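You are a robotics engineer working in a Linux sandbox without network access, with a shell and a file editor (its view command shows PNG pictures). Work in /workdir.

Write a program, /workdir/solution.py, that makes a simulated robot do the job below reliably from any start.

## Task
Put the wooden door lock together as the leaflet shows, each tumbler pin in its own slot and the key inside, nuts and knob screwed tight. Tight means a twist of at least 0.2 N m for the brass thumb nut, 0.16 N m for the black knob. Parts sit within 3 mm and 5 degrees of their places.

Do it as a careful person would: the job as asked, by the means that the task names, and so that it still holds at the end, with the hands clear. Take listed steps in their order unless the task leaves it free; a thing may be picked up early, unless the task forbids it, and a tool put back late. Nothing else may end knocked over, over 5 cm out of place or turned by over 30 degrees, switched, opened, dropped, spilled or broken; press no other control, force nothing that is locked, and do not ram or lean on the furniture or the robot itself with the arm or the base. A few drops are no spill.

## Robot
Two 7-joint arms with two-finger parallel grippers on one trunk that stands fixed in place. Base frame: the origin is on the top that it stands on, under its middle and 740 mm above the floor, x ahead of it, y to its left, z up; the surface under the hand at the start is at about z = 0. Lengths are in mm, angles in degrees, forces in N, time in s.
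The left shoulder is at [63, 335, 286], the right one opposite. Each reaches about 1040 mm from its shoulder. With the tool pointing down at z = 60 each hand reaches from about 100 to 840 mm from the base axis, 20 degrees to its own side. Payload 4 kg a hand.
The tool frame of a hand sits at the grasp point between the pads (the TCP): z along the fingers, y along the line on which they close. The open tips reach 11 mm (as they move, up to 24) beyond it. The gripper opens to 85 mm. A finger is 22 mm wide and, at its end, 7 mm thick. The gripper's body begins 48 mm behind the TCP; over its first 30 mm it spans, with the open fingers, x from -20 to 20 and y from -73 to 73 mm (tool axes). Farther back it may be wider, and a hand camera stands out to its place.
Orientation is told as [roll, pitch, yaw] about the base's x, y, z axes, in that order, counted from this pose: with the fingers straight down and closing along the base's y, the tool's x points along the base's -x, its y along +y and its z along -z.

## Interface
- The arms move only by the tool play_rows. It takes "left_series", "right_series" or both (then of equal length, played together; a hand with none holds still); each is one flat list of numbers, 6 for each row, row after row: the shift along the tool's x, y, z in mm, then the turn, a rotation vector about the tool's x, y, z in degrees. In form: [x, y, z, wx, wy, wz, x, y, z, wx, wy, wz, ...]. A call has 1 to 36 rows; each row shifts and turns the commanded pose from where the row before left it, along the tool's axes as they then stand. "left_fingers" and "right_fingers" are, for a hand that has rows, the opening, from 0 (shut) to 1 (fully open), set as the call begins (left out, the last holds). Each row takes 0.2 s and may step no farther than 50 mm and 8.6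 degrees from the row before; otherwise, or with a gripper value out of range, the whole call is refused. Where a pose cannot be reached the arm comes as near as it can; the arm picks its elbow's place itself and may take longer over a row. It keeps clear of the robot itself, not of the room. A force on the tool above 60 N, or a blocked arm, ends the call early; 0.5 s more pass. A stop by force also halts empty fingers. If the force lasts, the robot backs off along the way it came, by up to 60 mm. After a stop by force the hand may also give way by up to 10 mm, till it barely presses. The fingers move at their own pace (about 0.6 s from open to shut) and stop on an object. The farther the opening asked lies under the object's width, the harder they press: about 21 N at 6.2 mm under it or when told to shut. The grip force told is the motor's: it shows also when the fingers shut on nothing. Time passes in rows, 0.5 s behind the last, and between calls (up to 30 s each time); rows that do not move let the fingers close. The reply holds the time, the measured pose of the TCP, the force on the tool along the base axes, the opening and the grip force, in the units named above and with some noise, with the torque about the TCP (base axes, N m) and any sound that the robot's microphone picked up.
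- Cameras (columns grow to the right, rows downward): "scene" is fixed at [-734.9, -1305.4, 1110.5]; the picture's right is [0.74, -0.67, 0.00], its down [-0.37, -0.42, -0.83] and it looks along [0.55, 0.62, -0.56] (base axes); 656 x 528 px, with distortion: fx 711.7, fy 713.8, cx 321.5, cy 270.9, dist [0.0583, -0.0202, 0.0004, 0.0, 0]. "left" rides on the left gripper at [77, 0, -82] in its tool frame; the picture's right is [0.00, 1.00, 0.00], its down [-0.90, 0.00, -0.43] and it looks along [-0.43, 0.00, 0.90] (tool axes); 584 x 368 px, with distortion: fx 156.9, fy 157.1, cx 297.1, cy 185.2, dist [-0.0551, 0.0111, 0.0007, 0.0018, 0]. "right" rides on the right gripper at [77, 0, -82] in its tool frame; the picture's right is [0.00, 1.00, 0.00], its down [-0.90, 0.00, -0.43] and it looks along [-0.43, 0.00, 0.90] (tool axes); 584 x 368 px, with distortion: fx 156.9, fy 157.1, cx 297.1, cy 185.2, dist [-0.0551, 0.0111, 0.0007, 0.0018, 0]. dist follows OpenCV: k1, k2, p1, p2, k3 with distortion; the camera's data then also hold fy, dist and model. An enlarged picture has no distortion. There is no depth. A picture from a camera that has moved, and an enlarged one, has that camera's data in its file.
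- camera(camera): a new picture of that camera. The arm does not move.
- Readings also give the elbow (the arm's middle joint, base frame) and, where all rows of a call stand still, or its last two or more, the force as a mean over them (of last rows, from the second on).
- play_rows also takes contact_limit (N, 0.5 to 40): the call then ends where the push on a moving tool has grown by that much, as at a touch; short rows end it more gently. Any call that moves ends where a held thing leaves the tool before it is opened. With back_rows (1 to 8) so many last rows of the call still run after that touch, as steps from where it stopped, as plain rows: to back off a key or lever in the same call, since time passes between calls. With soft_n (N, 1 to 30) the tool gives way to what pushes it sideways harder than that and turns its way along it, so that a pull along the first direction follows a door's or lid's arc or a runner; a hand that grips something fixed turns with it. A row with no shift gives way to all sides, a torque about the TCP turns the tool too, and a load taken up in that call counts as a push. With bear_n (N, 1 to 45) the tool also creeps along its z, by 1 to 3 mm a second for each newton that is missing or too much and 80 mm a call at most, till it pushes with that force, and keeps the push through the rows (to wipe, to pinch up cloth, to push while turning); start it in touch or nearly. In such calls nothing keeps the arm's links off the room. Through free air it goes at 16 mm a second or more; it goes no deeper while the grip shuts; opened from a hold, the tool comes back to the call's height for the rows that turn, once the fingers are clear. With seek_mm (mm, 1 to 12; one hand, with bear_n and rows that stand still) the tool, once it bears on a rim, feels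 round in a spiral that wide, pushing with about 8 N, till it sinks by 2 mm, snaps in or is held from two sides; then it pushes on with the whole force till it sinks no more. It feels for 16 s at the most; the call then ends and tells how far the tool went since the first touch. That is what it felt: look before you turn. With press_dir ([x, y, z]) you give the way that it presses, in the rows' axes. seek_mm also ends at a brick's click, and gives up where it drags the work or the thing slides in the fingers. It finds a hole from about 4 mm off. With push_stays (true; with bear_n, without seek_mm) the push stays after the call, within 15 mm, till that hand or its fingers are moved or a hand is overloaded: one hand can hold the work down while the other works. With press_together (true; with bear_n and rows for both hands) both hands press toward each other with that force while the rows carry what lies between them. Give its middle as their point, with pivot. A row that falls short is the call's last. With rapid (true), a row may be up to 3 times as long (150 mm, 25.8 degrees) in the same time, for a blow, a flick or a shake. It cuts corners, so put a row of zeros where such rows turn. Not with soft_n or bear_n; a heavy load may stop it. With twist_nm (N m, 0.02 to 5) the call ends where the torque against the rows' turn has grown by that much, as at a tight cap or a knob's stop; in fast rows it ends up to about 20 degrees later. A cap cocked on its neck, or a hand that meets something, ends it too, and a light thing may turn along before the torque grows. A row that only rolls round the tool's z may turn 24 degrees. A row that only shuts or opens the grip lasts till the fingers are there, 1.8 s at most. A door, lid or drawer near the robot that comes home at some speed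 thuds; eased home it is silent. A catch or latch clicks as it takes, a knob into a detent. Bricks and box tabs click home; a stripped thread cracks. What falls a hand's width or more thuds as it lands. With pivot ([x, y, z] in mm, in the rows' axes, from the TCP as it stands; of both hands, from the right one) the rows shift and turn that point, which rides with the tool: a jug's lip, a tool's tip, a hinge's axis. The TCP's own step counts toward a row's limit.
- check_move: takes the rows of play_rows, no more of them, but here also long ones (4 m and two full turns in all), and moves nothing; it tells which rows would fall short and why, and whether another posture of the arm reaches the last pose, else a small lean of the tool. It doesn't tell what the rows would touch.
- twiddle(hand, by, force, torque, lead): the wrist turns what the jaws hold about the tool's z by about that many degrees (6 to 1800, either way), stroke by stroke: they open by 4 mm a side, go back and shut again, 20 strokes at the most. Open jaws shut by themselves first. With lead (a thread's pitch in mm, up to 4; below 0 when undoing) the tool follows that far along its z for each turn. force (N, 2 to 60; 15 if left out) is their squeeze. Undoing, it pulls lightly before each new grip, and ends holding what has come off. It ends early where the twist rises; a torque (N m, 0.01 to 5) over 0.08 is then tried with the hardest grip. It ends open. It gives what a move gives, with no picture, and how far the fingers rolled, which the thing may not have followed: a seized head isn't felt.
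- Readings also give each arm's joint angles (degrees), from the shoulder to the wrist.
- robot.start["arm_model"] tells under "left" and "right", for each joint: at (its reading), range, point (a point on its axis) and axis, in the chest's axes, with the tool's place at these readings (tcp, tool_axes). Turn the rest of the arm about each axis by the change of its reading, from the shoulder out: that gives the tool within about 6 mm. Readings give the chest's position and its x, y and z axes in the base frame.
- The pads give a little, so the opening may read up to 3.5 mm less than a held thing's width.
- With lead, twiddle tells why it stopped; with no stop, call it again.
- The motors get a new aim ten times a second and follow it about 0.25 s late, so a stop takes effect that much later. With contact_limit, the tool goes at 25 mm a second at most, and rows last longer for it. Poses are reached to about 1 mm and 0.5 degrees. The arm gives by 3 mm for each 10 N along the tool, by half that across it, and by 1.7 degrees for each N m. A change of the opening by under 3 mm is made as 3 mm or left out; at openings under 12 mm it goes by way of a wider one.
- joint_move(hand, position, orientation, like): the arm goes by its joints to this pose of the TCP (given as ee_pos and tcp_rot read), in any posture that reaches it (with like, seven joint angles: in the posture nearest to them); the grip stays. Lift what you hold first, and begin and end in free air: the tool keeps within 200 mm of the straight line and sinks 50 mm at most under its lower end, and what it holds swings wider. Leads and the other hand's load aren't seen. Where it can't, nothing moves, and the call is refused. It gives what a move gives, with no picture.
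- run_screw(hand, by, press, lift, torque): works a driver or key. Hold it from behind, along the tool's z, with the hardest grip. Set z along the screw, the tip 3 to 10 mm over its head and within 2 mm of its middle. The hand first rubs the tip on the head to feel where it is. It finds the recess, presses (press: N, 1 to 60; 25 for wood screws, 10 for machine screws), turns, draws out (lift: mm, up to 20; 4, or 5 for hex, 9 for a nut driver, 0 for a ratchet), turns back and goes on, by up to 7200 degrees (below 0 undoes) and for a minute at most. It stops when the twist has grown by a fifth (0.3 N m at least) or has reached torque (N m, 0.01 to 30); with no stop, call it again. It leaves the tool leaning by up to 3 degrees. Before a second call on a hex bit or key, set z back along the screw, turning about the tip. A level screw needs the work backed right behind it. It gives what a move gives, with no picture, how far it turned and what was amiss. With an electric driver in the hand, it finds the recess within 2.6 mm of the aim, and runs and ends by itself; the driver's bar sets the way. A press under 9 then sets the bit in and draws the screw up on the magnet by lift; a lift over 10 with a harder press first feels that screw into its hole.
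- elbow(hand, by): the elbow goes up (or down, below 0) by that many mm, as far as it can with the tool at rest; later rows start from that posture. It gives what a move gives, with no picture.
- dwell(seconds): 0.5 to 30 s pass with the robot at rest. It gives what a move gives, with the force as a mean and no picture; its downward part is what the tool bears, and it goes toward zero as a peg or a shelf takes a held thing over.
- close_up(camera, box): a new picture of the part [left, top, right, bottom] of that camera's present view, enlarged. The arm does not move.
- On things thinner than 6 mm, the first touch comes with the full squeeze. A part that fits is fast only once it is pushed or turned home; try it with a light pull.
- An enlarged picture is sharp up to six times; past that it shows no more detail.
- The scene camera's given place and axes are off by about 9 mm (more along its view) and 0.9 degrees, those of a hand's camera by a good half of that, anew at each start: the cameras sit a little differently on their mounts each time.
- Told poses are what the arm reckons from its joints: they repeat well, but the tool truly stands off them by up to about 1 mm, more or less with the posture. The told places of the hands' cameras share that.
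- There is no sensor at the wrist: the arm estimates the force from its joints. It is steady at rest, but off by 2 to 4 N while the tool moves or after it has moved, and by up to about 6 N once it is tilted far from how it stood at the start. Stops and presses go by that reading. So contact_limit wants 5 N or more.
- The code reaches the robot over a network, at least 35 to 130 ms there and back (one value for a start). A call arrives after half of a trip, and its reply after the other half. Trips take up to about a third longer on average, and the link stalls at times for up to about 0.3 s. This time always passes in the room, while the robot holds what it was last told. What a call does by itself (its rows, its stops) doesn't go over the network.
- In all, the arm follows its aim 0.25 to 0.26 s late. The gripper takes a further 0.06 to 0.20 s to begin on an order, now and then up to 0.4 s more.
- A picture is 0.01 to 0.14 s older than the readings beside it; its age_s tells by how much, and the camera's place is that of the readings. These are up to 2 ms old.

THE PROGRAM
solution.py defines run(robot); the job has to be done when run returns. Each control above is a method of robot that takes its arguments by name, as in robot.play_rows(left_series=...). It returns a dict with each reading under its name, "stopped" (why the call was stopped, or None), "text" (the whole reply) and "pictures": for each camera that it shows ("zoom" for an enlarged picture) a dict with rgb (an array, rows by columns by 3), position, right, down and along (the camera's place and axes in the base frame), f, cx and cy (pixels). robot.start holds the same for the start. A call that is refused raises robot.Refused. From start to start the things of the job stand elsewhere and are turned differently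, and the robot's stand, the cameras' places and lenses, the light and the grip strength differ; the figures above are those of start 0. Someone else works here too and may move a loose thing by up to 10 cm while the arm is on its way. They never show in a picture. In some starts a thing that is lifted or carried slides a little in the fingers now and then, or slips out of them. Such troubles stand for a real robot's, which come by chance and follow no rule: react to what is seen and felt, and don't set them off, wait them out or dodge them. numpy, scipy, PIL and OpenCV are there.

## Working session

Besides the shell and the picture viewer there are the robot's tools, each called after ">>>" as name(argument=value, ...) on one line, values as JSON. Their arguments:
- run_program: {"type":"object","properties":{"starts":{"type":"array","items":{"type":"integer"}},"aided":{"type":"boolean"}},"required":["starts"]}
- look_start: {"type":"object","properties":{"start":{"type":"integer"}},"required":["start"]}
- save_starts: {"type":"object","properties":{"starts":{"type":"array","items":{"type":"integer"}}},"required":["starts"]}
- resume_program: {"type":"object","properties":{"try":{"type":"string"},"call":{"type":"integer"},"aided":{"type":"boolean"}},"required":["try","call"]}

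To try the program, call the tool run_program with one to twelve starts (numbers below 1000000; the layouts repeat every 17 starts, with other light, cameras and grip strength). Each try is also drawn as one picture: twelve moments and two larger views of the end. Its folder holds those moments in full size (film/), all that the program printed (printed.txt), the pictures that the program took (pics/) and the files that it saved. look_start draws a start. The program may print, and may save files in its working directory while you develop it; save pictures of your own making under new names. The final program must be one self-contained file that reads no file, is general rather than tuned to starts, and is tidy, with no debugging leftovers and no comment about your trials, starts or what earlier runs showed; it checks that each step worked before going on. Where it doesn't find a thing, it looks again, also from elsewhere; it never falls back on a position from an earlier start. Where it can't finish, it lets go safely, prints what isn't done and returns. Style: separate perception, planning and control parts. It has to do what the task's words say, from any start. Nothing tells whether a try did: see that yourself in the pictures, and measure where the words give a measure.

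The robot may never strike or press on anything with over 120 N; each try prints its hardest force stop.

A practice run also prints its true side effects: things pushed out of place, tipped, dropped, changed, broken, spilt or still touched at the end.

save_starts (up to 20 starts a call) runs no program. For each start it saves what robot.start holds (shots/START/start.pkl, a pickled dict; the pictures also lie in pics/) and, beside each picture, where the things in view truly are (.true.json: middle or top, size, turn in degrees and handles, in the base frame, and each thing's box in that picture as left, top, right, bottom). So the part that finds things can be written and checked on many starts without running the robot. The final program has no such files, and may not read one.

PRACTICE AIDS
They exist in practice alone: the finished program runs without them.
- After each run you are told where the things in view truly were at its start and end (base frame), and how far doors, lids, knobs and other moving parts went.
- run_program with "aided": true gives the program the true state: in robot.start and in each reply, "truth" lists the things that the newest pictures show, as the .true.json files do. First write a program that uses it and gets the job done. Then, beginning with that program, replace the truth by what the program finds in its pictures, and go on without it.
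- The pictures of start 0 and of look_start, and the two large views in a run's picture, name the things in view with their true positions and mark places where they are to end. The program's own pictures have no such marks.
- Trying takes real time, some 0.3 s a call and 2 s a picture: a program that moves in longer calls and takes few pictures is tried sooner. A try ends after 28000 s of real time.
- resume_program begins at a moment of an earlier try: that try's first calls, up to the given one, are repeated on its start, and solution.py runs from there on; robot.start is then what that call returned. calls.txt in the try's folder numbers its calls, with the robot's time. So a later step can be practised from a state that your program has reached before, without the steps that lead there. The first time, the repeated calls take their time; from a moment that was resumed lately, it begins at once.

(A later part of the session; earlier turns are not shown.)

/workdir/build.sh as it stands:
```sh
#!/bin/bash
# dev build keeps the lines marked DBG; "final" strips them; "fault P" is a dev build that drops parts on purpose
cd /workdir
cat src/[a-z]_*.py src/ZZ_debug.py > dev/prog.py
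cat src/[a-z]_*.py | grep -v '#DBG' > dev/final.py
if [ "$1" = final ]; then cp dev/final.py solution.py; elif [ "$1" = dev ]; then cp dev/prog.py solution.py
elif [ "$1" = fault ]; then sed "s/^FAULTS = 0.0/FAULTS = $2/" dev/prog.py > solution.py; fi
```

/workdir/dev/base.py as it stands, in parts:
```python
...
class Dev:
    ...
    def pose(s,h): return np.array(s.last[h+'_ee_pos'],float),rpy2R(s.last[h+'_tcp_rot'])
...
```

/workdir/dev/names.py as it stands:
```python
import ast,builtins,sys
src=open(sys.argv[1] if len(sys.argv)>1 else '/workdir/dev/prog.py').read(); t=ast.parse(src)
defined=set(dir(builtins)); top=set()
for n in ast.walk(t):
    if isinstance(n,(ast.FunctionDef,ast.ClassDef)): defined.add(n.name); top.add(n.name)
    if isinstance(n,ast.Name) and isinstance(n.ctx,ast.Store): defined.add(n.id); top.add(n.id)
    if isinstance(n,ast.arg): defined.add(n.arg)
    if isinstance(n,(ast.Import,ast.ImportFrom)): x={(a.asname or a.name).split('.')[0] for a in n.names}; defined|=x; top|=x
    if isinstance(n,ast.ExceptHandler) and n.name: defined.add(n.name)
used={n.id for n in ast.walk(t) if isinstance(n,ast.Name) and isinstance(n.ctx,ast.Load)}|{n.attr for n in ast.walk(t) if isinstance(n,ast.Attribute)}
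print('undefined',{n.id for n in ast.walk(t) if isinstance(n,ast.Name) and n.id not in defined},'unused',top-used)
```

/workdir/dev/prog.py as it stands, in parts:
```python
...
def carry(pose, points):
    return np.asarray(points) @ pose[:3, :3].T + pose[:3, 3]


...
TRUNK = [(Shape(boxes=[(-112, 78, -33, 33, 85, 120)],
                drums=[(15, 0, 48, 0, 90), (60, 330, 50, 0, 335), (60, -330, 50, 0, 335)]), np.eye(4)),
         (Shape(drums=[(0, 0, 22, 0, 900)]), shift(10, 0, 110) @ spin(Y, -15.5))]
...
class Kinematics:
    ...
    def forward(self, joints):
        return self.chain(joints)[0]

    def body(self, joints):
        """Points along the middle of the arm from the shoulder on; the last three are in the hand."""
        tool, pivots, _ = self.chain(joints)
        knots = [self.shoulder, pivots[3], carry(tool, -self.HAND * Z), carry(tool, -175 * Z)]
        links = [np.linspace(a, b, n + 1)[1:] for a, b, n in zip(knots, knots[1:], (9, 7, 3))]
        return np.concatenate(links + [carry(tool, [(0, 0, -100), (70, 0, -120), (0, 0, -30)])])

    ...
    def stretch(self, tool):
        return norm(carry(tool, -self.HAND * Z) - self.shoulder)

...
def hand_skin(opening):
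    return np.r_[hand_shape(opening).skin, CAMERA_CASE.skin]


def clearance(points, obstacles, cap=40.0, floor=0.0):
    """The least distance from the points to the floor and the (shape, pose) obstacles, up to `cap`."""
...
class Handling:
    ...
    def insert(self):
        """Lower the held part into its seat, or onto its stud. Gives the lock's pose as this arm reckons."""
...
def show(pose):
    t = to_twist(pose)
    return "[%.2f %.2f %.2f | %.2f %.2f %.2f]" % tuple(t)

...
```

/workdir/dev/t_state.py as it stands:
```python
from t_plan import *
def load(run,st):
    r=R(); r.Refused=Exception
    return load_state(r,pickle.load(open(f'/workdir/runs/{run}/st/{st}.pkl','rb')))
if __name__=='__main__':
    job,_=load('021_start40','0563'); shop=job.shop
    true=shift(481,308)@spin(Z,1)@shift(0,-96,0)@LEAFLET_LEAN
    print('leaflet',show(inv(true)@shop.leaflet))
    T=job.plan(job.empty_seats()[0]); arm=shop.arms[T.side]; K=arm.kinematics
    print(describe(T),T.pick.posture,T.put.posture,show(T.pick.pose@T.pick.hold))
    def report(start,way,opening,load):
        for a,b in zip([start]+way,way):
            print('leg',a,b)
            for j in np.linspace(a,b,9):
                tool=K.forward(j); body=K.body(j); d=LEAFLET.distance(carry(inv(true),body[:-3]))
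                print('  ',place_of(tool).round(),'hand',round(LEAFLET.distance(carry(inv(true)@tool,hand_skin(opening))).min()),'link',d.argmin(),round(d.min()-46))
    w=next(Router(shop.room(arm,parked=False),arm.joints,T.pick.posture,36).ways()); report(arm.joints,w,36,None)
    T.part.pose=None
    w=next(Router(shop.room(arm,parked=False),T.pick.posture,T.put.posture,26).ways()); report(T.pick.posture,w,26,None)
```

```bash
cd /workdir && sed -n 258,366p src/e_job.py; cat src/ZZ_debug.py
```

```text
        One side will do for a part that is clearly as hinted or on the bench, or if no lead has the `least` support."""
        def nearness(_, eye):
            return sum(max(0.0, 110 - norm((eye - place_of(plan.pictures[0].eye))[:2])) / 3 for plan in plans)

        plans, leads = [], []
        for _ in range(3):
            with contextlib.suppress(Setback):
                self.take_stand(place * (1, 1, 0), distance, None, nearness)
                if hint is not None:
                    leads.append(self.glance(self.arm, part, hint))
                    if leads[-1].support > CLEAR and same_lie(part.kind.shape, hint, leads[-1].pose):
                        return leads[-1]
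                if (plan := self.scan(self.arm, part, place, reach)).bench:
                    plans.append(plan)
                    leads += self.search_bench(self.arm, part, plan)
            if best_at_rest(part.kind, leads).support > CLEAR or best_of(leads).support < least:
                return best_at_rest(part.kind, leads)
        if len(plans) < 2:
            return best_at_rest(part.kind, leads)
        return self.search_jointly(part, plans, [lead.pose for lead in leads], place, reach)

    def hunt(self, part, place, reach=170, distance=280, least=0.0):
        """Look for a part around a place, and once more from closer by where that leaves a doubt."""
        hint, part.pose = part.pose, None
        seen = self.search_round(part, hint, place, reach, distance, least)
        if max(least, DOUBTFUL) < seen.support < (SURE + CLEAR) / 2:
            place = carry(seen.pose, part.kind.shape.middle)
            seen = best_of([seen, self.search_round(part, seen.pose, place, 50, 220)])
        note("HUNT", part.kind.name, seen.support and show(seen.pose @ shift(*part.kind.shape.middle)), seen.support, true_of(part.kind, place if seen.pose is None else place_of(seen.pose)))  #DBG
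        if seen.support > SURE or (seen.support > FAIR and on_bench(part.kind, seen.pose)):
            self.shop.note_place(part, seen.pose)

    def recover(self, part, place):
        """Look for a part that has got away near a place, and at the loose ones that it may have pushed."""
        if part.pose is None or part.lost_at is None:
            part.lost_at = place
        self.hunt(part, place)
        for other in self.shop.neighbours(part) if part.pose is not None else ():
            with contextlib.suppress(Setback):
                self.check_resting(self.arm, other)

    def find(self, seat):
        """The parts that could go in a seat and whose places are known, after as many looks as that takes."""
        def known():
            return [part for part in self.shop.loose() if part.kind is seat.kind]

        part = next(part for part in self.shop.parts if part.kind is seat.kind and not part.seat)
        for offset, place in zip(self.SURVEYS, (place_of(self.shop.lock), part.lost_at, None)):
            if not known():
                self.survey(offset)
            if not known() and place is not None:
                self.hunt(part, place, reach=220, distance=330)
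        if not known():
            raise Setback(f"the {seat.kind.name} is nowhere to be seen")
        return known()

    def share_in_sight(self, arm, part):
        """How much of a part the arm's camera has in sight."""
        view = View(arm.camera, arm.tool, arm.opening)
        return view.shows(carry(part.pose, part.kind.shape.core + 2 * Z), self.shop.bodies(part)).mean()

    def glance(self, arm, part, pose):
        """The sighting of a loose part in a close-up of where it should be."""
        picture = arm.picture(surroundings(part.kind.shape, pose))
        seen = sight_loose(part.kind, pose, picture, self.shop.covers(part))
        note("resting", part.kind.name, show(inv(pose) @ seen.pose), seen.support)  #DBG
        keep("resting", [picture], kind=part.kind.name, guess=pose, pose=seen.pose)  #DBG
        return seen

    def check_resting(self, arm, part):
        """Look at a part that the hand is about to take, and for it if it isn't as it was."""
        known = part.pose
        plain, least = (CLEAR, FAIR) if on_bench(part.kind, known) else (SURE, LIKELY)
        seen = self.glance(arm, part, known)
        if seen.support < plain:
            other = best_at_rest(part.kind, self.search_bench(arm, part, self.scan(arm, part, place_of(known), 110)))
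            seen = other if other.support > max(FAIR, seen.support + 0.05) else seen
        if seen.support < least:
            raise Setback(f"the {part.kind.name} isn't where it was")
        self.shop.note_place(part, seen.pose)

    def check_held(self, arm, part, held, covers=()):
        """Look at the part in the hand. Gives its pose in the tool's frame."""
        shape = part.kind.shape
        near = shape.skin[norm(carry(held, shape.skin), axis=1) < 110]
        picture = arm.picture(carry(arm.tool @ held, grid(*zip(near.min(0) - 8, near.max(0) + 8))))
        seen = sight_held(part.kind, picture.tool @ held, [picture], covers)
        note("held", part.kind.name, show(shift(0, 0, -18) @ inv(picture.tool) @ seen.pose @ inv(held) @ shift(0, 0, 18)), seen.support, arm.opening)  #DBG
        keep("held", [picture], kind=part.kind.name, guess=picture.tool @ held, pose=seen.pose)  #DBG
        if seen.support < LIKELY:
            raise Setback(f"the {part.kind.name} can't be made out in the hand")
        return inv(picture.tool) @ seen.pose

    def check_lock(self, arm, point, covers=()):
        """Where the lock stands as this arm reckons in its present posture, above all around a point."""
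        shop = self.shop
        covers = [(part.kind.shape, part.pose) for part in shop.parts if part.seat] + list(covers)
        view = View(arm.camera, arm.tool, arm.opening)
        edges = carry(shop.lock, LOCK.edges_from(carry(inv(shop.lock), place_of(view.eye)))[0])
        edges = edges[view.shows(edges, covers)]
        picture = arm.picture(np.r_[[point], edges[np.argsort(norm(edges - point, axis=1))[:250]]])
        frame = shift(*point) @ spin(Z, heading(shop.lock))
        seen = fit(LOCK, shop.lock, [picture], FIXED, (2.5, 1.5, 0.8, 0.5), covers, frame)
        note("lockfit", show(inv(shop.lock) @ seen.pose), seen.support)  #DBG
        keep("lockfit", [picture], guess=shop.lock, pose=seen.pose, covers=[(s.boxes, s.drums, p) for s, p in covers])  #DBG
        return seen.pose if seen.support > LIKELY else shop.lock

    def check_seated(self, arm, part, seat, lock):


import pickle, time, os, sys
np.set_printoptions(suppress=True, precision=2, linewidth=200)
_LINK = []
def note(*a):
    t = _LINK[0].readings["time_s"] if _LINK else 0
    with open("log.txt", "a") as f:
        print(f"{t:7.1f} #{_CALLS[0]}", *[np.round(x, 2) if isinstance(x, (float, np.floating)) else x for x in a], file=f)
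def pack(p):
    return dict(rgb=p.rgb, f=p.lens.focal[0], cx=p.lens.centre[0], cy=p.lens.centre[1], tool=p.tool, mount=p.camera.mount, opening=p.opening)
def unpack(d):
    cam = Camera.__new__(Camera); cam.mount = d["mount"]; cam.told_mount = d["mount"]; cam.lens = Lens(d)
    e = d["tool"] @ d["mount"]
    return Picture(dict(d, position=e[:3, 3], right=e[:3, 0], down=e[:3, 1], along=e[:3, 2]), cam, d["tool"][:3, 3], d.get("opening", 85))
_N = [0]
def keep(name, pictures, **more):
    _N[0] += 1
    os.makedirs("k", exist_ok=True)
    pickle.dump(dict(more, pictures=[pack(p) for p in pictures], truth=_LINK[0].readings.get("truth")), open(f"k/{_N[0]:03d}_{name}.pkl", "wb"))
    note("kept", f"{_N[0]:03d}_{name}")
def show(pose):
    t = to_twist(pose)
    return "[%.2f %.2f %.2f | %.2f %.2f %.2f]" % tuple(t)

_CALLS = [0]
def heard(control, reply):
    _CALLS[0] += 1
    for line in reply.get("text", "").split("\n"):
        if any(w in line.lower() for w in ("sound", "heard", "thud", "click", "crack")):
            note("  HEARD", line)

def save_state(shop, handling=None):
    os.makedirs("st", exist_ok=True)
    start = {k: v for k, v in shop.link.robot.start.items() if k != "pictures"}
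    start["pictures"] = {s: dict(shop.link.robot.start["pictures"][s], rgb=np.zeros((368, 584, 0), np.uint8)) for s in shop.arms}
    d = dict(start=start, readings={k: v for k, v in shop.link.readings.items() if k != "pictures"}, lock=shop.lock, leaflet=shop.leaflet, bench=shop.bench, parks={a.side: j for a, j in shop.parks.items()},
             mounts={s: a.camera.mount for s, a in shop.arms.items()}, aims={s: a.aim for s, a in shop.arms.items()},
             parts=[(p.pose, next((i for i, s in enumerate(SEATS) if s is p.seat), None)) for p in shop.parts], calls=_CALLS[0])
    if handling:
        T = handling.transfer
        d["handling"] = (T.side, shop.parts.index(T.part), T.width, tuple(T.pick), tuple(T.put), next((i for i, s in enumerate(SEATS) if s is T.seat), None), handling.held, handling.opening)
    pickle.dump(d, open(f"st/{_CALLS[0]:04d}{'h' if handling else ''}.pkl", "wb"))

def load_state(robot, d):
    class Proxy:
        start = d["start"]
        def __getattr__(self, name): return getattr(robot, name)
    job = Job(Proxy()); shop = job.shop
    shop.link.readings.update(d["readings"]); _CALLS[0] = d["calls"]
    shop.lock, shop.leaflet, shop.bench = d["lock"], d["leaflet"], d["bench"]
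    for s, a in shop.arms.items():
        shop.parks[a], a.camera.mount, a.aim = d["parks"][s], d["mounts"][s], d["aims"][s]
    for p, (pose, i) in zip(shop.parts, d["parts"]):
        p.pose, p.seat = pose, None if i is None else SEATS[i]
    handling = None
    if "handling" in d:
        side, k, width, pick, put, i, held, opening = d["handling"]
        handling = Handling(shop, job.scout, Transfer(0, side, shop.parts[k], width, Access(*pick), Access(*put), None if i is None else SEATS[i]))
        handling.held, handling.opening = held, opening
    return job, handling

FAULTS = 0.0
_RNG = np.random.default_rng()
_DROPS = Counter()
def inject(h):
    """Practice only: let the part fall somewhere along its way."""
    name = h.part.kind.name
    if h.seat is None or _DROPS[name] >= (2 if name == "nut" else 1) or _RNG.random() > FAULTS:
        return
    _DROPS[name] += 1
    arm, put = h.arm, h.transfer.put
    router = Router(h.shop.room(arm, parked=False), arm.joints, put.posture, arm.opening, h.load())
    way = [arm.joints] + next(router.ways())
    at = _RNG.uniform(0.35, 1.0) * (len(way) - 1); i = min(int(at), len(way) - 2)
    for stop in way[1:i + 1] + [way[i] + (at - i) * (way[i + 1] - way[i])]:
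        arm.swing_to(stop)
    tilted = lifted(arm.aim, _RNG.uniform(5, 40)) @ spin(_RNG.normal(size=3) * (1, 1, 0), 9.0 if h.part.kind.shape.radius < 60 else 3.0)
    if router.room.hand_clearance(tilted, 60, h.load()) > 8 and arm.kinematics.stretch(tilted) < 700:
        arm.move(tilted)
    arm.set_fingers(min(85, h.transfer.width + 8)); arm.set_fingers(0)
    raise Setback("INJECTED drop")

def true_of(kind, place):
    word = {"front board": "front board", "bar": "sliding bar", "key": "key", "nut": "nut", "knob": "knob"}.get(kind.name, kind.name.replace(" pin", " tumbler"))
    T = [t for t in _LINK[0].readings.get("truth") or [] if word in t["name"]]
    T = sorted(T, key=lambda t: norm(np.array(t["centre"][:2]) - place[:2]))[:1]
    return [{k: v for k, v in t.items() if k not in ("name", "box", "size", "handles", "boxes")} for t in T]

def true_yaw(s):
    if "truth" not in _LINK[0].robot.start: return ""
    T = [t for t in _LINK[0].call("camera", camera=s.arm.side).get("truth") or [] if ("nut" in t["name"] or "knob" in t["name"]) and norm(np.array(t["centre"][:2]) - s.point[:2]) < 6]
    return "true yaw %s z %s" % (T[0]["yaw"], T[0]["centre"][2]) if T else "unseen"
```

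```bash
cd /workdir/dev && ls ../runs/045_start133/st | head -30 && cat > /tmp/t_ref.py <<'EOF'
import sys; sys.path.insert(0,'/workdir/dev')
from t_state import *
job,h=load('045_start133','0136h'); shop=job.shop
K=shop.arms['left'].kinematics
print('lock',show(shop.lock))
for q in ([-17.13,24.64,0.09,139.5,57.23,-38.64,11.03],[-17.13,39.33,0.09,139.5,57.23,-53.32,11.03],[36.1,11.6,1.3,124.2,75.4,46.5,50.3]):
    q=np.array(q); t=K.forward(q); print(t.round(2), K.stretch(t)); print(K.body(q).round()[[0,8,15,18,19,20,21]])
    print('trunk', clearance(carry(t,hand_skin(76)),TRUNK,200,-1e9), clearance(K.body(q)[4:-3],TRUNK,200,-1e9))
T=h.transfer
print(show(T.put.pose@T.put.hold), T.put.posture)
print([ (s.boxes,s.drums,p[:3,3]) for s,p in TRUNK])
print(shop.link.robot.start['arm_model']['left']['range'])
print('other', shop.arms['right'].joints, K.shoulder)
EOF
OMP_NUM_THREADS=1 python /tmp/t_ref.py
```

```text
0040.pkl
0066.pkl
0091.pkl
0101h.pkl
0120.pkl
0124.pkl
0136h.pkl
0148.pkl
0152.pkl
0164h.pkl
0177.pkl
0181.pkl
0193h.pkl
0206.pkl
0210.pkl
0234.pkl
0262.pkl
0270h.pkl
0281.pkl
0286.pkl
0294.pkl
0318.pkl
0345.pkl
0353.pkl
0385.pkl
0394.pkl
0423.pkl
0575.pkl
0728.pkl
0897.pkl
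lock [344.80 -139.99 -0.01 | 0.00 0.00 -90.01]
[[  0.29  -0.68   0.67 516.87]
 [ -0.69  -0.64  -0.34 300.32]
 [  0.66  -0.36  -0.66 161.89]
 [  0.     0.     0.     1.  ]] 273.10257043055543
[[ 78. 336. 328.]
 [226. 387. 668.]
 [310. 406. 366.]
 [400. 360. 277.]
 [450. 334. 228.]
 [457. 293. 287.]
 [497. 311. 182.]]
trunk 200 170.02400272132394
[[  0.31  -0.72   0.63 514.44]
 [ -0.53  -0.68  -0.51 251.2 ]
 [  0.79  -0.17  -0.59 114.82]
 [  0.     0.     0.     1.  ]] 273.098566626861
[[ 88. 339. 322.]
 [313. 414. 611.]
 [321. 410. 297.]
 [405. 341. 218.]
 [452. 302. 174.]
 [461. 276. 241.]
 [496. 267. 132.]]
trunk 200 164.1204823354899
[[ -0.46  -0.56   0.69 521.23]
 [ -0.43   0.82   0.38 272.29]
 [ -0.78  -0.12  -0.62 281.2 ]
 [  0.     0.     0.     1.  ]] 356.4997706685093
[[ 68. 325. 332.]
 [131. 284. 698.]
 [308. 155. 472.]
 [401. 206. 389.]
 [452. 234. 343.]
 [406. 197. 301.]
 [501. 261. 300.]]
trunk 200 179.8016345877894
[506.51 218.32 18.16 | 128.74 -53.33 74.33] [-16.84  51.8    0.   139.57  56.83 -65.82  10.98]
[(array([[[-112.,   78.],
        [ -33.,   33.],
        [  85.,  120.]]]), array([[  15.,    0.,   48.,    0.,   90.],
       [  60.,  330.,   50.,    0.,  335.],
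       [  60., -330.,   50.,    0.,  335.]]), array([0., 0., 0.])), (array([], shape=(0, 3, 2), dtype=float64), array([[  0.,   0.,  22.,   0., 900.]]), array([ 10.,   0., 110.]))]
[[-175.0, 175.0], [-126.0, 126.0], [-175.0, 175.0], [2.0, 145.0], [-175.0, 175.0], [-117.0, 117.0], [-175.0, 175.0]]
other [-75.3  -5.2   4.3  95.1   0.2  90.   99.5] [ 59.8 330.  285.8]
```

```bash
cd /workdir && cp -r src dev/src_045 && ./build.sh final && python dev/names.py dev/final.py; grep -nE "DBG|note\(|keep\(|inject|truth|pickle|open\(" solution.py; awk 'length>120' solution.py | wc -l; wc -l solution.py; sed -n 1,404p solution.py
```

```text
undefined set() unused {'run', '_'}
0
2515 solution.py
"""Assemble the wooden door lock: bar, four pins, key, front board, four nuts, knob.

The file has five parts: geometry and models, perception, planning, control, and the job.
Lengths are in mm and angles in degrees. Poses are 4 x 4 matrices in the base frame.
The lock's own frame lies on the bench amid its four studs, with x towards the knob and
y towards the heads of the pins.
"""
import contextlib
import functools
import itertools
from collections import Counter, namedtuple
from dataclasses import dataclass

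import cv2
import numpy as np
from scipy.linalg import eigh
from scipy.ndimage import gaussian_filter
from scipy.optimize import least_squares
from scipy.spatial import Delaunay
from scipy.spatial.transform import Rotation

# ======================================================================================
# Geometry and models
# ======================================================================================

X, Y, Z = np.eye(3)
inv = np.linalg.inv
norm = np.linalg.norm
RANDOM = np.random.default_rng()
# How many points, cells or poses are worked on at a time, to keep the arrays small.
BATCH = 1500


def shift(x=0.0, y=0.0, z=0.0):
    pose = np.eye(4)
    pose[:3, 3] = x, y, z
    return pose


def spin(axis, angle):
    pose = np.eye(4)
    pose[:3, :3] = cv2.Rodrigues(np.radians(angle) * np.asarray(axis, float))[0]
    return pose


def from_twist(twist):
    """The pose with this shift and this rotation vector."""
    return shift(*twist[:3]) @ spin(twist[3:], 1.0)


def to_twist(pose):
    return np.r_[pose[:3, 3], Rotation.from_matrix(pose[:3, :3]).as_rotvec(degrees=True)]


def place_of(pose):
    return pose[:3, 3]


def heading(pose):
    return np.degrees(np.arctan2(pose[1, 0], pose[0, 0]))


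def levelled(pose):
    """The pose laid flat on the bench."""
    return shift(*pose[:2, 3]) @ spin(Z, heading(pose))


def lifted(pose, height):
    return shift(0, 0, height) @ pose


def lean(pose):
    """The angle between a pose's z axis and the vertical line."""
    return np.degrees(np.arccos(min(1.0, abs(pose[2, 2]))))


def alike(a, b, mm, degrees):
    """Whether two poses are within so much of each other."""
    twist = to_twist(inv(a) @ b)
    return norm(twist[:3]) <= mm and norm(twist[3:]) <= degrees


def carry(pose, points):
    return np.asarray(points) @ pose[:3, :3].T + pose[:3, 3]


def wrap(angle):
    return (angle + 180.0) % 360.0 - 180.0


def grid(*axes):
    return np.stack(np.meshgrid(*axes, indexing="ij"), -1).reshape(-1, len(axes))


def spaced(low, high, step):
    return np.linspace(low, high, max(2, int(np.ceil((high - low) / step)) + 1))


def batches(items, size):
    return [items[i:i + size] for i in range(0, len(items), size)]


def all_round(count):
    """Directions that are spread evenly over the sphere."""
    steps = np.arange(count) + 0.5
    height, angle = 1 - 2 * steps / count, steps * np.pi * (3 - np.sqrt(5))
    return np.c_[np.sqrt(1 - height ** 2) * np.cos(angle), np.sqrt(1 - height ** 2) * np.sin(angle), height]


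class Shape:
    """A rigid body of boxes (x0, x1, y0, y1, z0, z1), upright drums (x, y, radius, z0, z1)
    and the rims of holes (x, y, radius, z)."""

    def __init__(self, boxes=(), drums=(), holes=(), step=3.0):
        self.boxes = np.array(boxes, float).reshape(-1, 3, 2)
        self.drums = np.array(drums, float).reshape(-1, 5)
        self.holes = np.array(holes, float).reshape(-1, 4)
        self.step = step
        around = [[(x - r, x + r), (y - r, y + r), (z0, z1)] for x, y, r, z0, z1 in self.drums]
        self.blocks = np.concatenate([self.boxes, np.reshape(around, (-1, 3, 2))])
        self.low, self.high = self.blocks[:, :, 0].min(0), self.blocks[:, :, 1].max(0)
        self.middle = (self.low + self.high) / 2
        self.radius = norm(self.high - self.middle)
        self.corners = grid(*zip(self.low, self.high))

    def distance(self, points):
        """How far each point is outside the body; below zero within it."""
        if len(points) > BATCH:
            return np.concatenate([self.distance(batch) for batch in batches(points, BATCH)])
        best = np.full(len(points), np.inf)
        if len(self.boxes):
            out = np.maximum(self.boxes[:, :, 0] - points[:, None], points[:, None] - self.boxes[:, :, 1])
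            best = (norm(np.maximum(out, 0), axis=2) + np.minimum(out.max(2), 0)).min(1)
        for x, y, r, z0, z1 in self.drums:
            side = np.hypot(points[:, 0] - x, points[:, 1] - y) - r
            end = np.maximum(z0 - points[:, 2], points[:, 2] - z1)
            out = np.hypot(np.maximum(side, 0), np.maximum(end, 0)) + np.minimum(np.maximum(side, end), 0)
            best = np.minimum(best, out)
        return best

    def hides(self, eye, points):
        """Which of the points the body hides from the eye."""
        def cuts(low, high):
            a, b = (low + 0.3 - eye) / ray, (high - 0.3 - eye) / ray
            enter, leave = np.minimum(a, b).max(1), np.maximum(a, b).min(1)
            return (enter < leave) & (enter < 1) & (leave > 0)

        ray = points - eye
        ray[np.abs(ray) < 1e-9] = 1e-9
        near = cuts(self.low - 0.3, self.high + 0.3)
        ray, hidden = ray[near], np.zeros(near.sum(), bool)
        for box in self.boxes:
            hidden |= cuts(*box.T)
        for x, y, r, z0, z1 in self.drums:
            off = eye[:2] - (x, y)
            square, mixed = (ray[:, :2] ** 2).sum(1), ray[:, :2] @ off
            root = np.sqrt(np.maximum(mixed ** 2 - square * (off @ off - (r - 0.25) ** 2), 0))
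            a, b = (z0 + 0.1 - eye[2]) / ray[:, 2], (z1 - 0.1 - eye[2]) / ray[:, 2]
            enter = np.maximum((-mixed - root) / square, np.minimum(a, b))
            leave = np.minimum((-mixed + root) / square, np.maximum(a, b))
            hidden |= (enter < leave) & (enter < 1) & (leave > 0)
        near[near] = hidden
        return near

    def creases(self):
        """Points on the body's sharp edges and the edges' directions there."""
        points, directions = [], []
        for box, axis in itertools.product(self.boxes, range(3)):
            a, b = np.delete(np.eye(3), axis, 0)
            values = list(box)
            values[axis] = spaced(box[axis, 0] + 1.5, box[axis, 1] - 1.5, self.step)
            line = grid(*values)
            filled = sum(self.distance(line + 0.5 * (i * a + j * b)) < 0 for i in (1, -1) for j in (1, -1))
            points.append(line[filled % 2 == 1])
            directions.append(np.tile(np.eye(3)[axis], (len(points[-1]), 1)))
        rims = [(x, y, r, z) for x, y, r, *ends in self.drums for z in ends
                if not any(wider > r and z in faces for _, _, wider, *faces in self.drums)] + list(self.holes)
        for x, y, r, z in rims:
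            angle = np.linspace(0, 2 * np.pi, max(12, int(2 * np.pi * r / self.step)), endpoint=False)
            cos, sin = np.cos(angle), np.sin(angle)
            points.append(np.c_[x + r * cos, y + r * sin, z + 0 * cos])
            directions.append(np.c_[-sin, cos, 0 * cos])
        return np.concatenate(points), np.concatenate(directions)

    def edges_from(self, eye):
        """The creases and the drums' outlines that an eye at this place sees."""
        points, directions = self.creases
        for x, y, r, z0, z1 in self.drums[self.drums[:, 4] - self.drums[:, 3] > 6]:
            off = eye[:2] - (x, y)
            half = np.arccos(min(1.0, r / max(norm(off), 1e-6)))
            for angle in np.arctan2(off[1], off[0]) + np.array([half, -half]):
                line = grid([x + r * np.cos(angle)], [y + r * np.sin(angle)], spaced(z0 + 1.5, z1 - 1.5, self.step))
                points, directions = np.r_[points, line], np.r_[directions, np.tile(Z, (len(line), 1))]
        seen = ~self.hides(eye, points)
        return points[seen], directions[seen]

    def skin(self):
        """Points spread over the body's surface."""
        points = [grid(*(spaced(a, b, np.clip(np.ptp(block, axis=1).min(), 5, 16)) for a, b in block))
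                  for block in self.boxes]
        points += [grid([0], [0], [z0, (z0 + z1) / 2, z1]) + (x + r * np.cos(angle), y + r * np.sin(angle), 0)
                   for x, y, r, z0, z1 in self.drums for angle in np.arange(12) * np.pi / 6]
        points = np.concatenate(points)
        return points[self.distance(points) > -0.1]

    def core(self):
        """Points well within the body."""
        points = grid(*(spaced(a + 2.5, b - 2.5, max(3, (b - a) / 12)) for a, b in zip(self.low, self.high)))
        return points[self.distance(points) < -2]

    def facets(self):
        """Points scattered over the surface, counted from the middle, and the normals there; one to a column."""
        points = RANDOM.uniform(self.low - 1, self.high + 1, (40000, 3))
        points = points[np.abs(self.distance(points) - 0.5) < 0.5][:300]
        gaps = self.distance(points)
        normals = np.array([self.distance(points + 0.01 * axis) - gaps for axis in (X, Y, Z)]) / 0.01
        return np.float32((points - self.middle).T - normals * gaps), np.float32(normals)

    def aspects(self):
        """Directions all round the body, and for each the starts and ends of dashes along the edges seen from there.

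        Edges that run as few others do get more dashes."""
        sides, dashes = all_round(300), []
        for side in sides:
            points, directions = self.edges_from(self.middle + 260 * side)
            shares = np.cumsum((np.abs(directions @ side) < 0.9) / norm(directions @ directions.T, axis=1))
            chosen = np.searchsorted(shares / shares[-1], (np.arange(72) + 0.5) / 72)
            dashes.append((np.r_[points[chosen], (points + directions)[chosen]] - self.middle).T)
        return np.float32(sides.T), np.float32(dashes)


STUDS = [(88.2 * i, 59.15 * j) for i, j in ((-1, 1), (1, -1), (1, 1), (-1, -1))]
LOCK = Shape(
    boxes=[(-150, 150, -95, 95, 0, 15), (-105, 105, -75, 75, 15, 23.2),
           (-72.2, 72.2, -75, -45.7, 23.2, 31.3), (-72.2, 72.2, 62.75, 75, 23.2, 49),
           (72.2, 105, -75, -45.7, 23.2, 49), (-105, -72.2, -75, -45.7, 23.2, 49),
           (72.2, 105, -14.3, 75, 23.2, 49), (-105, -72.2, 40.3, 75, 23.2, 49),
           (-105, -72.2, -14.3, -7.2, 23.2, 49), (-105, -72.2, -7.2, 40.3, 23.2, 35.5)]
    + [(max(x - 7.33, -72.2) if x > -60 else -72.2, x + 7.33 if x < 60 else 72.2, -14.3, 62.75, 23.2, 31.3)
       for x in range(-60, 61, 30)],
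    drums=[(x, y, 2.9, 49, 72.5) for x, y in STUDS],
    holes=[(135.7 * i, 80.3 * j, 3.9, 15) for i in (1, -1) for j in (1, -1)], step=4.0)
PLATE, CASE = Shape(LOCK.boxes[:1]), Shape(LOCK.boxes[1:])
BAR_STUD = (130.0, 0.0)
BAR = Shape(
    boxes=[(-150, 150, -15, 5, 0, 23.4), (-150, -68.6, 5, 15, 0, 23.4), (38.6, 150, 5, 15, 0, 23.4)]
    + [(x - 6.4, x + 6.4, 5, 15, 0, 23.4) for x in (-45, -15, 15)],
    drums=[(*BAR_STUD, 2.5, 23.4, 35.3)], step=4.0)
HEADS = {"red": 14, "cream": 26, "black": 8, "yellow": 20}
PINS = {colour: Shape(boxes=[(-7, 7, -38, y, 0, 11.8), (-7, 7, y, 38, 0, 24)], step=2.5)
        for colour, y in HEADS.items()}
KEY = Shape(
    boxes=[(-119.5, -74.8, -25.9, 8, 0, 11.2), (-74.8, 119.5, -17.7, 0, 0, 11.2)]
    + [(30 * i - 2.0, 30 * i + 9.6, 0, y, 0, 11.2) for i, y in enumerate(HEADS.values())])
BOARD = Shape(boxes=[(-105, 105, -75, 75, 0, 12), (-50, 50, -13, 13, 12, 29)],
              holes=[(x, y, 4.25, 12) for x, y in STUDS], step=4.0)
NUT = Shape(drums=[(0, 0, 8, 0, 5), (0, 0, 12.75, 5, 14)], holes=[(0, 0, 3.15, 0), (0, 0, 3.15, 14)], step=2.0)
KNOB = Shape(drums=[(0, 0, 9.9, 0, 16.3), (0, 0, 14, 16.3, 28), (0, 0, 10, 28, 32)], holes=[(0, 0, 2.7, 0)], step=2.0)

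# A grip on an upright part: where the fingers go, the headings of their closing line, the width
# there, and the height of their tips.
Grip = namedtuple("Grip", "x y yaws width floor")
# A grip for a part that lies any way up: its closing line, its width, and points of the faces it takes.
Pinch = namedtuple("Pinch", "axis width face")
# A kind of part. `turns` leave it looking the same, and `rests` are the ways it can lie, upright first.
# `landings` are the ways to set it down, the best first; from an unsteady one it falls into the nearest rest.
# Its tint is how it differs from the bench in log brightness, red over green and green over blue:
# the usual values and how far they stray.
Kind = namedtuple("Kind", "name shape grips turns tint rests landings pinches")
# A part's place in the lock's frame, the height at which its underside enters, its thread if it has
# one, and its step in the leaflet.
Seat = namedtuple("Seat", "kind pose rim thread step")
# A thread's pitch, and the twist in N m from which it counts as tight.
Thread = namedtuple("Thread", "pitch twist")

ROUND = tuple(range(0, 360, 15))
UPRIGHT = np.eye(4)


def rests_of(shape, *rolls):
    """The poses of a shape on the bench: upright, and rolled over in these ways."""
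    return [UPRIGHT] + [shift(*-carry(roll, shape.core).mean(0)[:2], -carry(roll, shape.skin)[:, 2].min()) @ roll
                        for roll in rolls]


def pinch(axis, x, y, z):
    """The pinch along an axis on the block between these bounds."""
    bounds = np.array([x, y, z], float)
    face = [[(low + high) / 2] if along else spaced(low + 1, high - 1, 2) for (low, high), along in zip(bounds, axis)]
    return Pinch(axis, np.ptp(axis @ bounds), grid(*face))


def board_kind(tint):
    pinches = [pinch(Y, (x - 8, x + 8), (-13, 13), (14, 29)) for x in (0, 25, -25)]
    return Kind("front board", BOARD, [Grip(0, 0, (0,), 26, 14.5)], (0, 180), tint, [UPRIGHT], [UPRIGHT], pinches)


def bar_kind(tint):
    on_stud_and_end = spin(Y, -2.4) @ spin(X, 180)
    pinches = [pinch(Y, (x - 6, x + 6), (-15, 15), (0, 23.4)) for x in (15, -15, -45, 50)]
    pinches += [pinch(Z, (x - 6, x + 6), (-15, 15), (0, 23.4)) for x in (15, -15, -45, 50)]
    return Kind("bar", BAR, [Grip(x, 0, (0, 180), 30, 11.5) for x in (15, -15)], (0,), tint,
                rests_of(BAR, spin(X, 90), spin(X, -90), on_stud_and_end),
                rests_of(BAR, *(spin(X, roll) for roll in (35, -35, 90, -90, 122, -122, 180))), pinches)


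def key_kind(tint):
    blocks = [((-110, -94), (-25.9, 8)), ((-30, -14), (-17.7, 0)), ((-60, -44), (-17.7, 0))]
    pinches = [pinch(axis, x, y, (0, 11.2)) for axis in (Y, Z) for x, y in blocks]
    grips = [Grip(-102, -9, (0, 180), 34, 2.5), Grip(-22, -8.85, (0, 180), 17.7, 2.5)]
    landings = rests_of(KEY, spin(X, 42), spin(X, -42), spin(Y, 33), spin(X, 180))
    return Kind("key", KEY, grips, (0,), tint, rests_of(KEY, spin(X, 180)), landings, pinches)


def pin_kind(colour, tint):
    shape, head = PINS[colour], HEADS[colour]
    grips = [Grip(0, min(32, head / 2 + 19), (90, 270), 14, 16), Grip(0, -15, (90, 270), 14, 2.5),
             Grip(0, 0, (0, 180), 76, 2.5)]
    on_head = spin(Y, 180) @ spin(X, -np.degrees(np.arctan2(12.2, 38 + head)))
    rests = rests_of(shape, spin(Y, 90), spin(Y, -90), on_head)
    blocks = [((-15, -3), (0, 11.8)), ((26, 38), (0, 24)), ((-38, -26), (0, 11.8))]
    pinches = [pinch(Y, (-7, 7), (-38, 38), (0, 11.8))]
    pinches += [pinch(axis, (-7, 7), y, z) for y, z in blocks for axis in (X, Z)]
    landings = rests[:3] + rests_of(shape, spin(X, 40), spin(X, -40), on_head)[1:]
    return Kind(f"{colour} pin", shape, grips, (0,), tint, rests, landings, pinches)


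def round_kind(name, shape, floor, tint):
    *_, radius, low, high = shape.drums[shape.drums[:, 2].argmax()]
    rests = rests_of(shape, spin(Y, 90), spin(Y, 180))
    pinches = [Pinch(Y, 2 * radius, grid([0], [0], spaced(low, high, 0.5))),
               pinch(Z, (-7, 7), (-7, 7), (0, shape.high[2]))]
    return Kind(name, shape, [Grip(0, 0, (0,), 2 * radius, floor)], ROUND, tint, rests, rests, pinches)


KINDS = {kind.name: kind for kind in (
    board_kind(((0.33, 0.21, 0.17), (0.35, 0.1, 0.12))),
    bar_kind(((-0.06, 0.19, 0.01), (0.35, 0.12, 0.16))),
    key_kind(((0.64, 0.03, 0.15), (0.45, 0.12, 0.14))),
    pin_kind("yellow", ((0.6, 0.07, 0.6), (0.45, 0.17, 0.33))),
    pin_kind("red", ((-0.18, 0.54, 0.0), (0.5, 0.26, 0.2))),
    pin_kind("cream", ((0.75, -0.05, 0.04), (0.45, 0.14, 0.16))),
    pin_kind("black", ((-0.25, -0.04, -0.13), (0.55, 0.1, 0.14))),
    round_kind("nut", NUT, 2.5, ((0.5, 0.0, 0.55), (0.8, 0.24, 0.6))),
    round_kind("knob", KNOB, 14.0, ((-0.2, -0.04, -0.13), (0.5, 0.1, 0.15))))}
SEATS = [Seat(KINDS["bar"], shift(15, -30, 23.2), 49, None, 2),
         *(Seat(KINDS[f"{colour} pin"], shift(30 * i - 45, 14.6, 23.2), 47, None, 3) for i, colour in enumerate(HEADS)),
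         Seat(KINDS["key"], shift(-49, 12.3, 35.5), 49, None, 4),
         Seat(KINDS["front board"], shift(0, 0, 49), 72.5, None, 5),
         *(Seat(KINDS["nut"], shift(x, y, 61), 72.5, Thread(1.0, 0.2), 6) for x, y in STUDS),
         Seat(KINDS["knob"], shift(145, -30, 46.6), 58.5, Thread(1.0, 0.16), 7)]
STEPS = {seat.kind.name: seat.step for seat in SEATS}

SHEET = Shape(boxes=[(-210, 210, 2, 297, -1.5, 0)], step=6.0)
LEAFLET = Shape(boxes=[(-212, 212, 0, 299, -150, 1)])
LEAFLET_LEAN = spin(X, 62)
LEAFLET_DEPTH = 205.0
# Two corners of the bench that the lock's base is fixed to, in the lock's frame. Beyond the first is the floor.
BENCH_RIM, BENCH_REAR = np.array([-660.0, -390.0]), np.array([470.0, 430.0])
TRUNK = [(Shape(boxes=[(-112, 78, -33, 33, 85, 120)],
                drums=[(15, 0, 48, 0, 90), (60, 330, 50, 0, 335), (60, -330, 50, 0, 335)]), np.eye(4)),
         (Shape(drums=[(0, 0, 22, 0, 900)]), shift(10, 0, 110) @ spin(Y, -15.5))]
CAMERA_CASE = Shape(boxes=[(45, 103, -25, 25, -125, -74)])


def finger_reach(opening):
    """How far the fingertips stand beyond the tool's point at this opening."""
    return float(np.interp(opening, (14, 30, 45, 60, 85), (24.0, 23.6, 21.9, 18.9, 11.1)))


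class Part:
    """One part of the kit, with its pose if that is known, its seat if it is in one, and where it was last sought."""

    def __init__(self, kind):
        self.kind = kind
        self.pose = self.seat = self.lost_at = None


@functools.lru_cache(maxsize=None)
def hand_shape(opening):
    """Fingers, knuckles, body and camera of a hand, in the tool's frame."""
    gap, tip = opening / 2, finger_reach(opening)
    finger = [(11, gap, gap + 7.2, tip - 38, tip), (11, gap, gap + 12, tip - 38, tip - 6),
              (11, gap, gap + 13.8, tip - 38, tip - 10), (14, gap + 2, gap + 22, tip - 50, tip - 33),
              (18, min(gap, 24), gap / 2 + 44, -56, tip - 46), (20, 8, gap / 3 + 60, -85, -52)]
    boxes = [(-half, half, *sorted((side * y0, side * y1)), z0, z1)
             for half, y0, y1, z0, z1 in finger for side in (1, -1)]
    boxes += [(-30, 30, -42, 42, -90, -56), (-55, 45, -45, 45, -175, -80), (45, 88, -46, 46, -178, -148)]
    return Shape(boxes=boxes, step=2.0)


@functools.lru_cache(maxsize=None)
def hand_outline(opening):
    """The hand with a margin round it, within which its own edges could be taken for a part's."""
    boxes = hand_shape(opening).boxes.copy()
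    inner = np.abs(boxes[:, 1]).argmin(1)
    for box, side in zip(boxes[:10], inner):
        box[1, side] = np.sign(box[1].sum()) * min(abs(box[1, side]), opening / 2)
    return Shape(boxes=boxes + (-1.6, 1.6))
```

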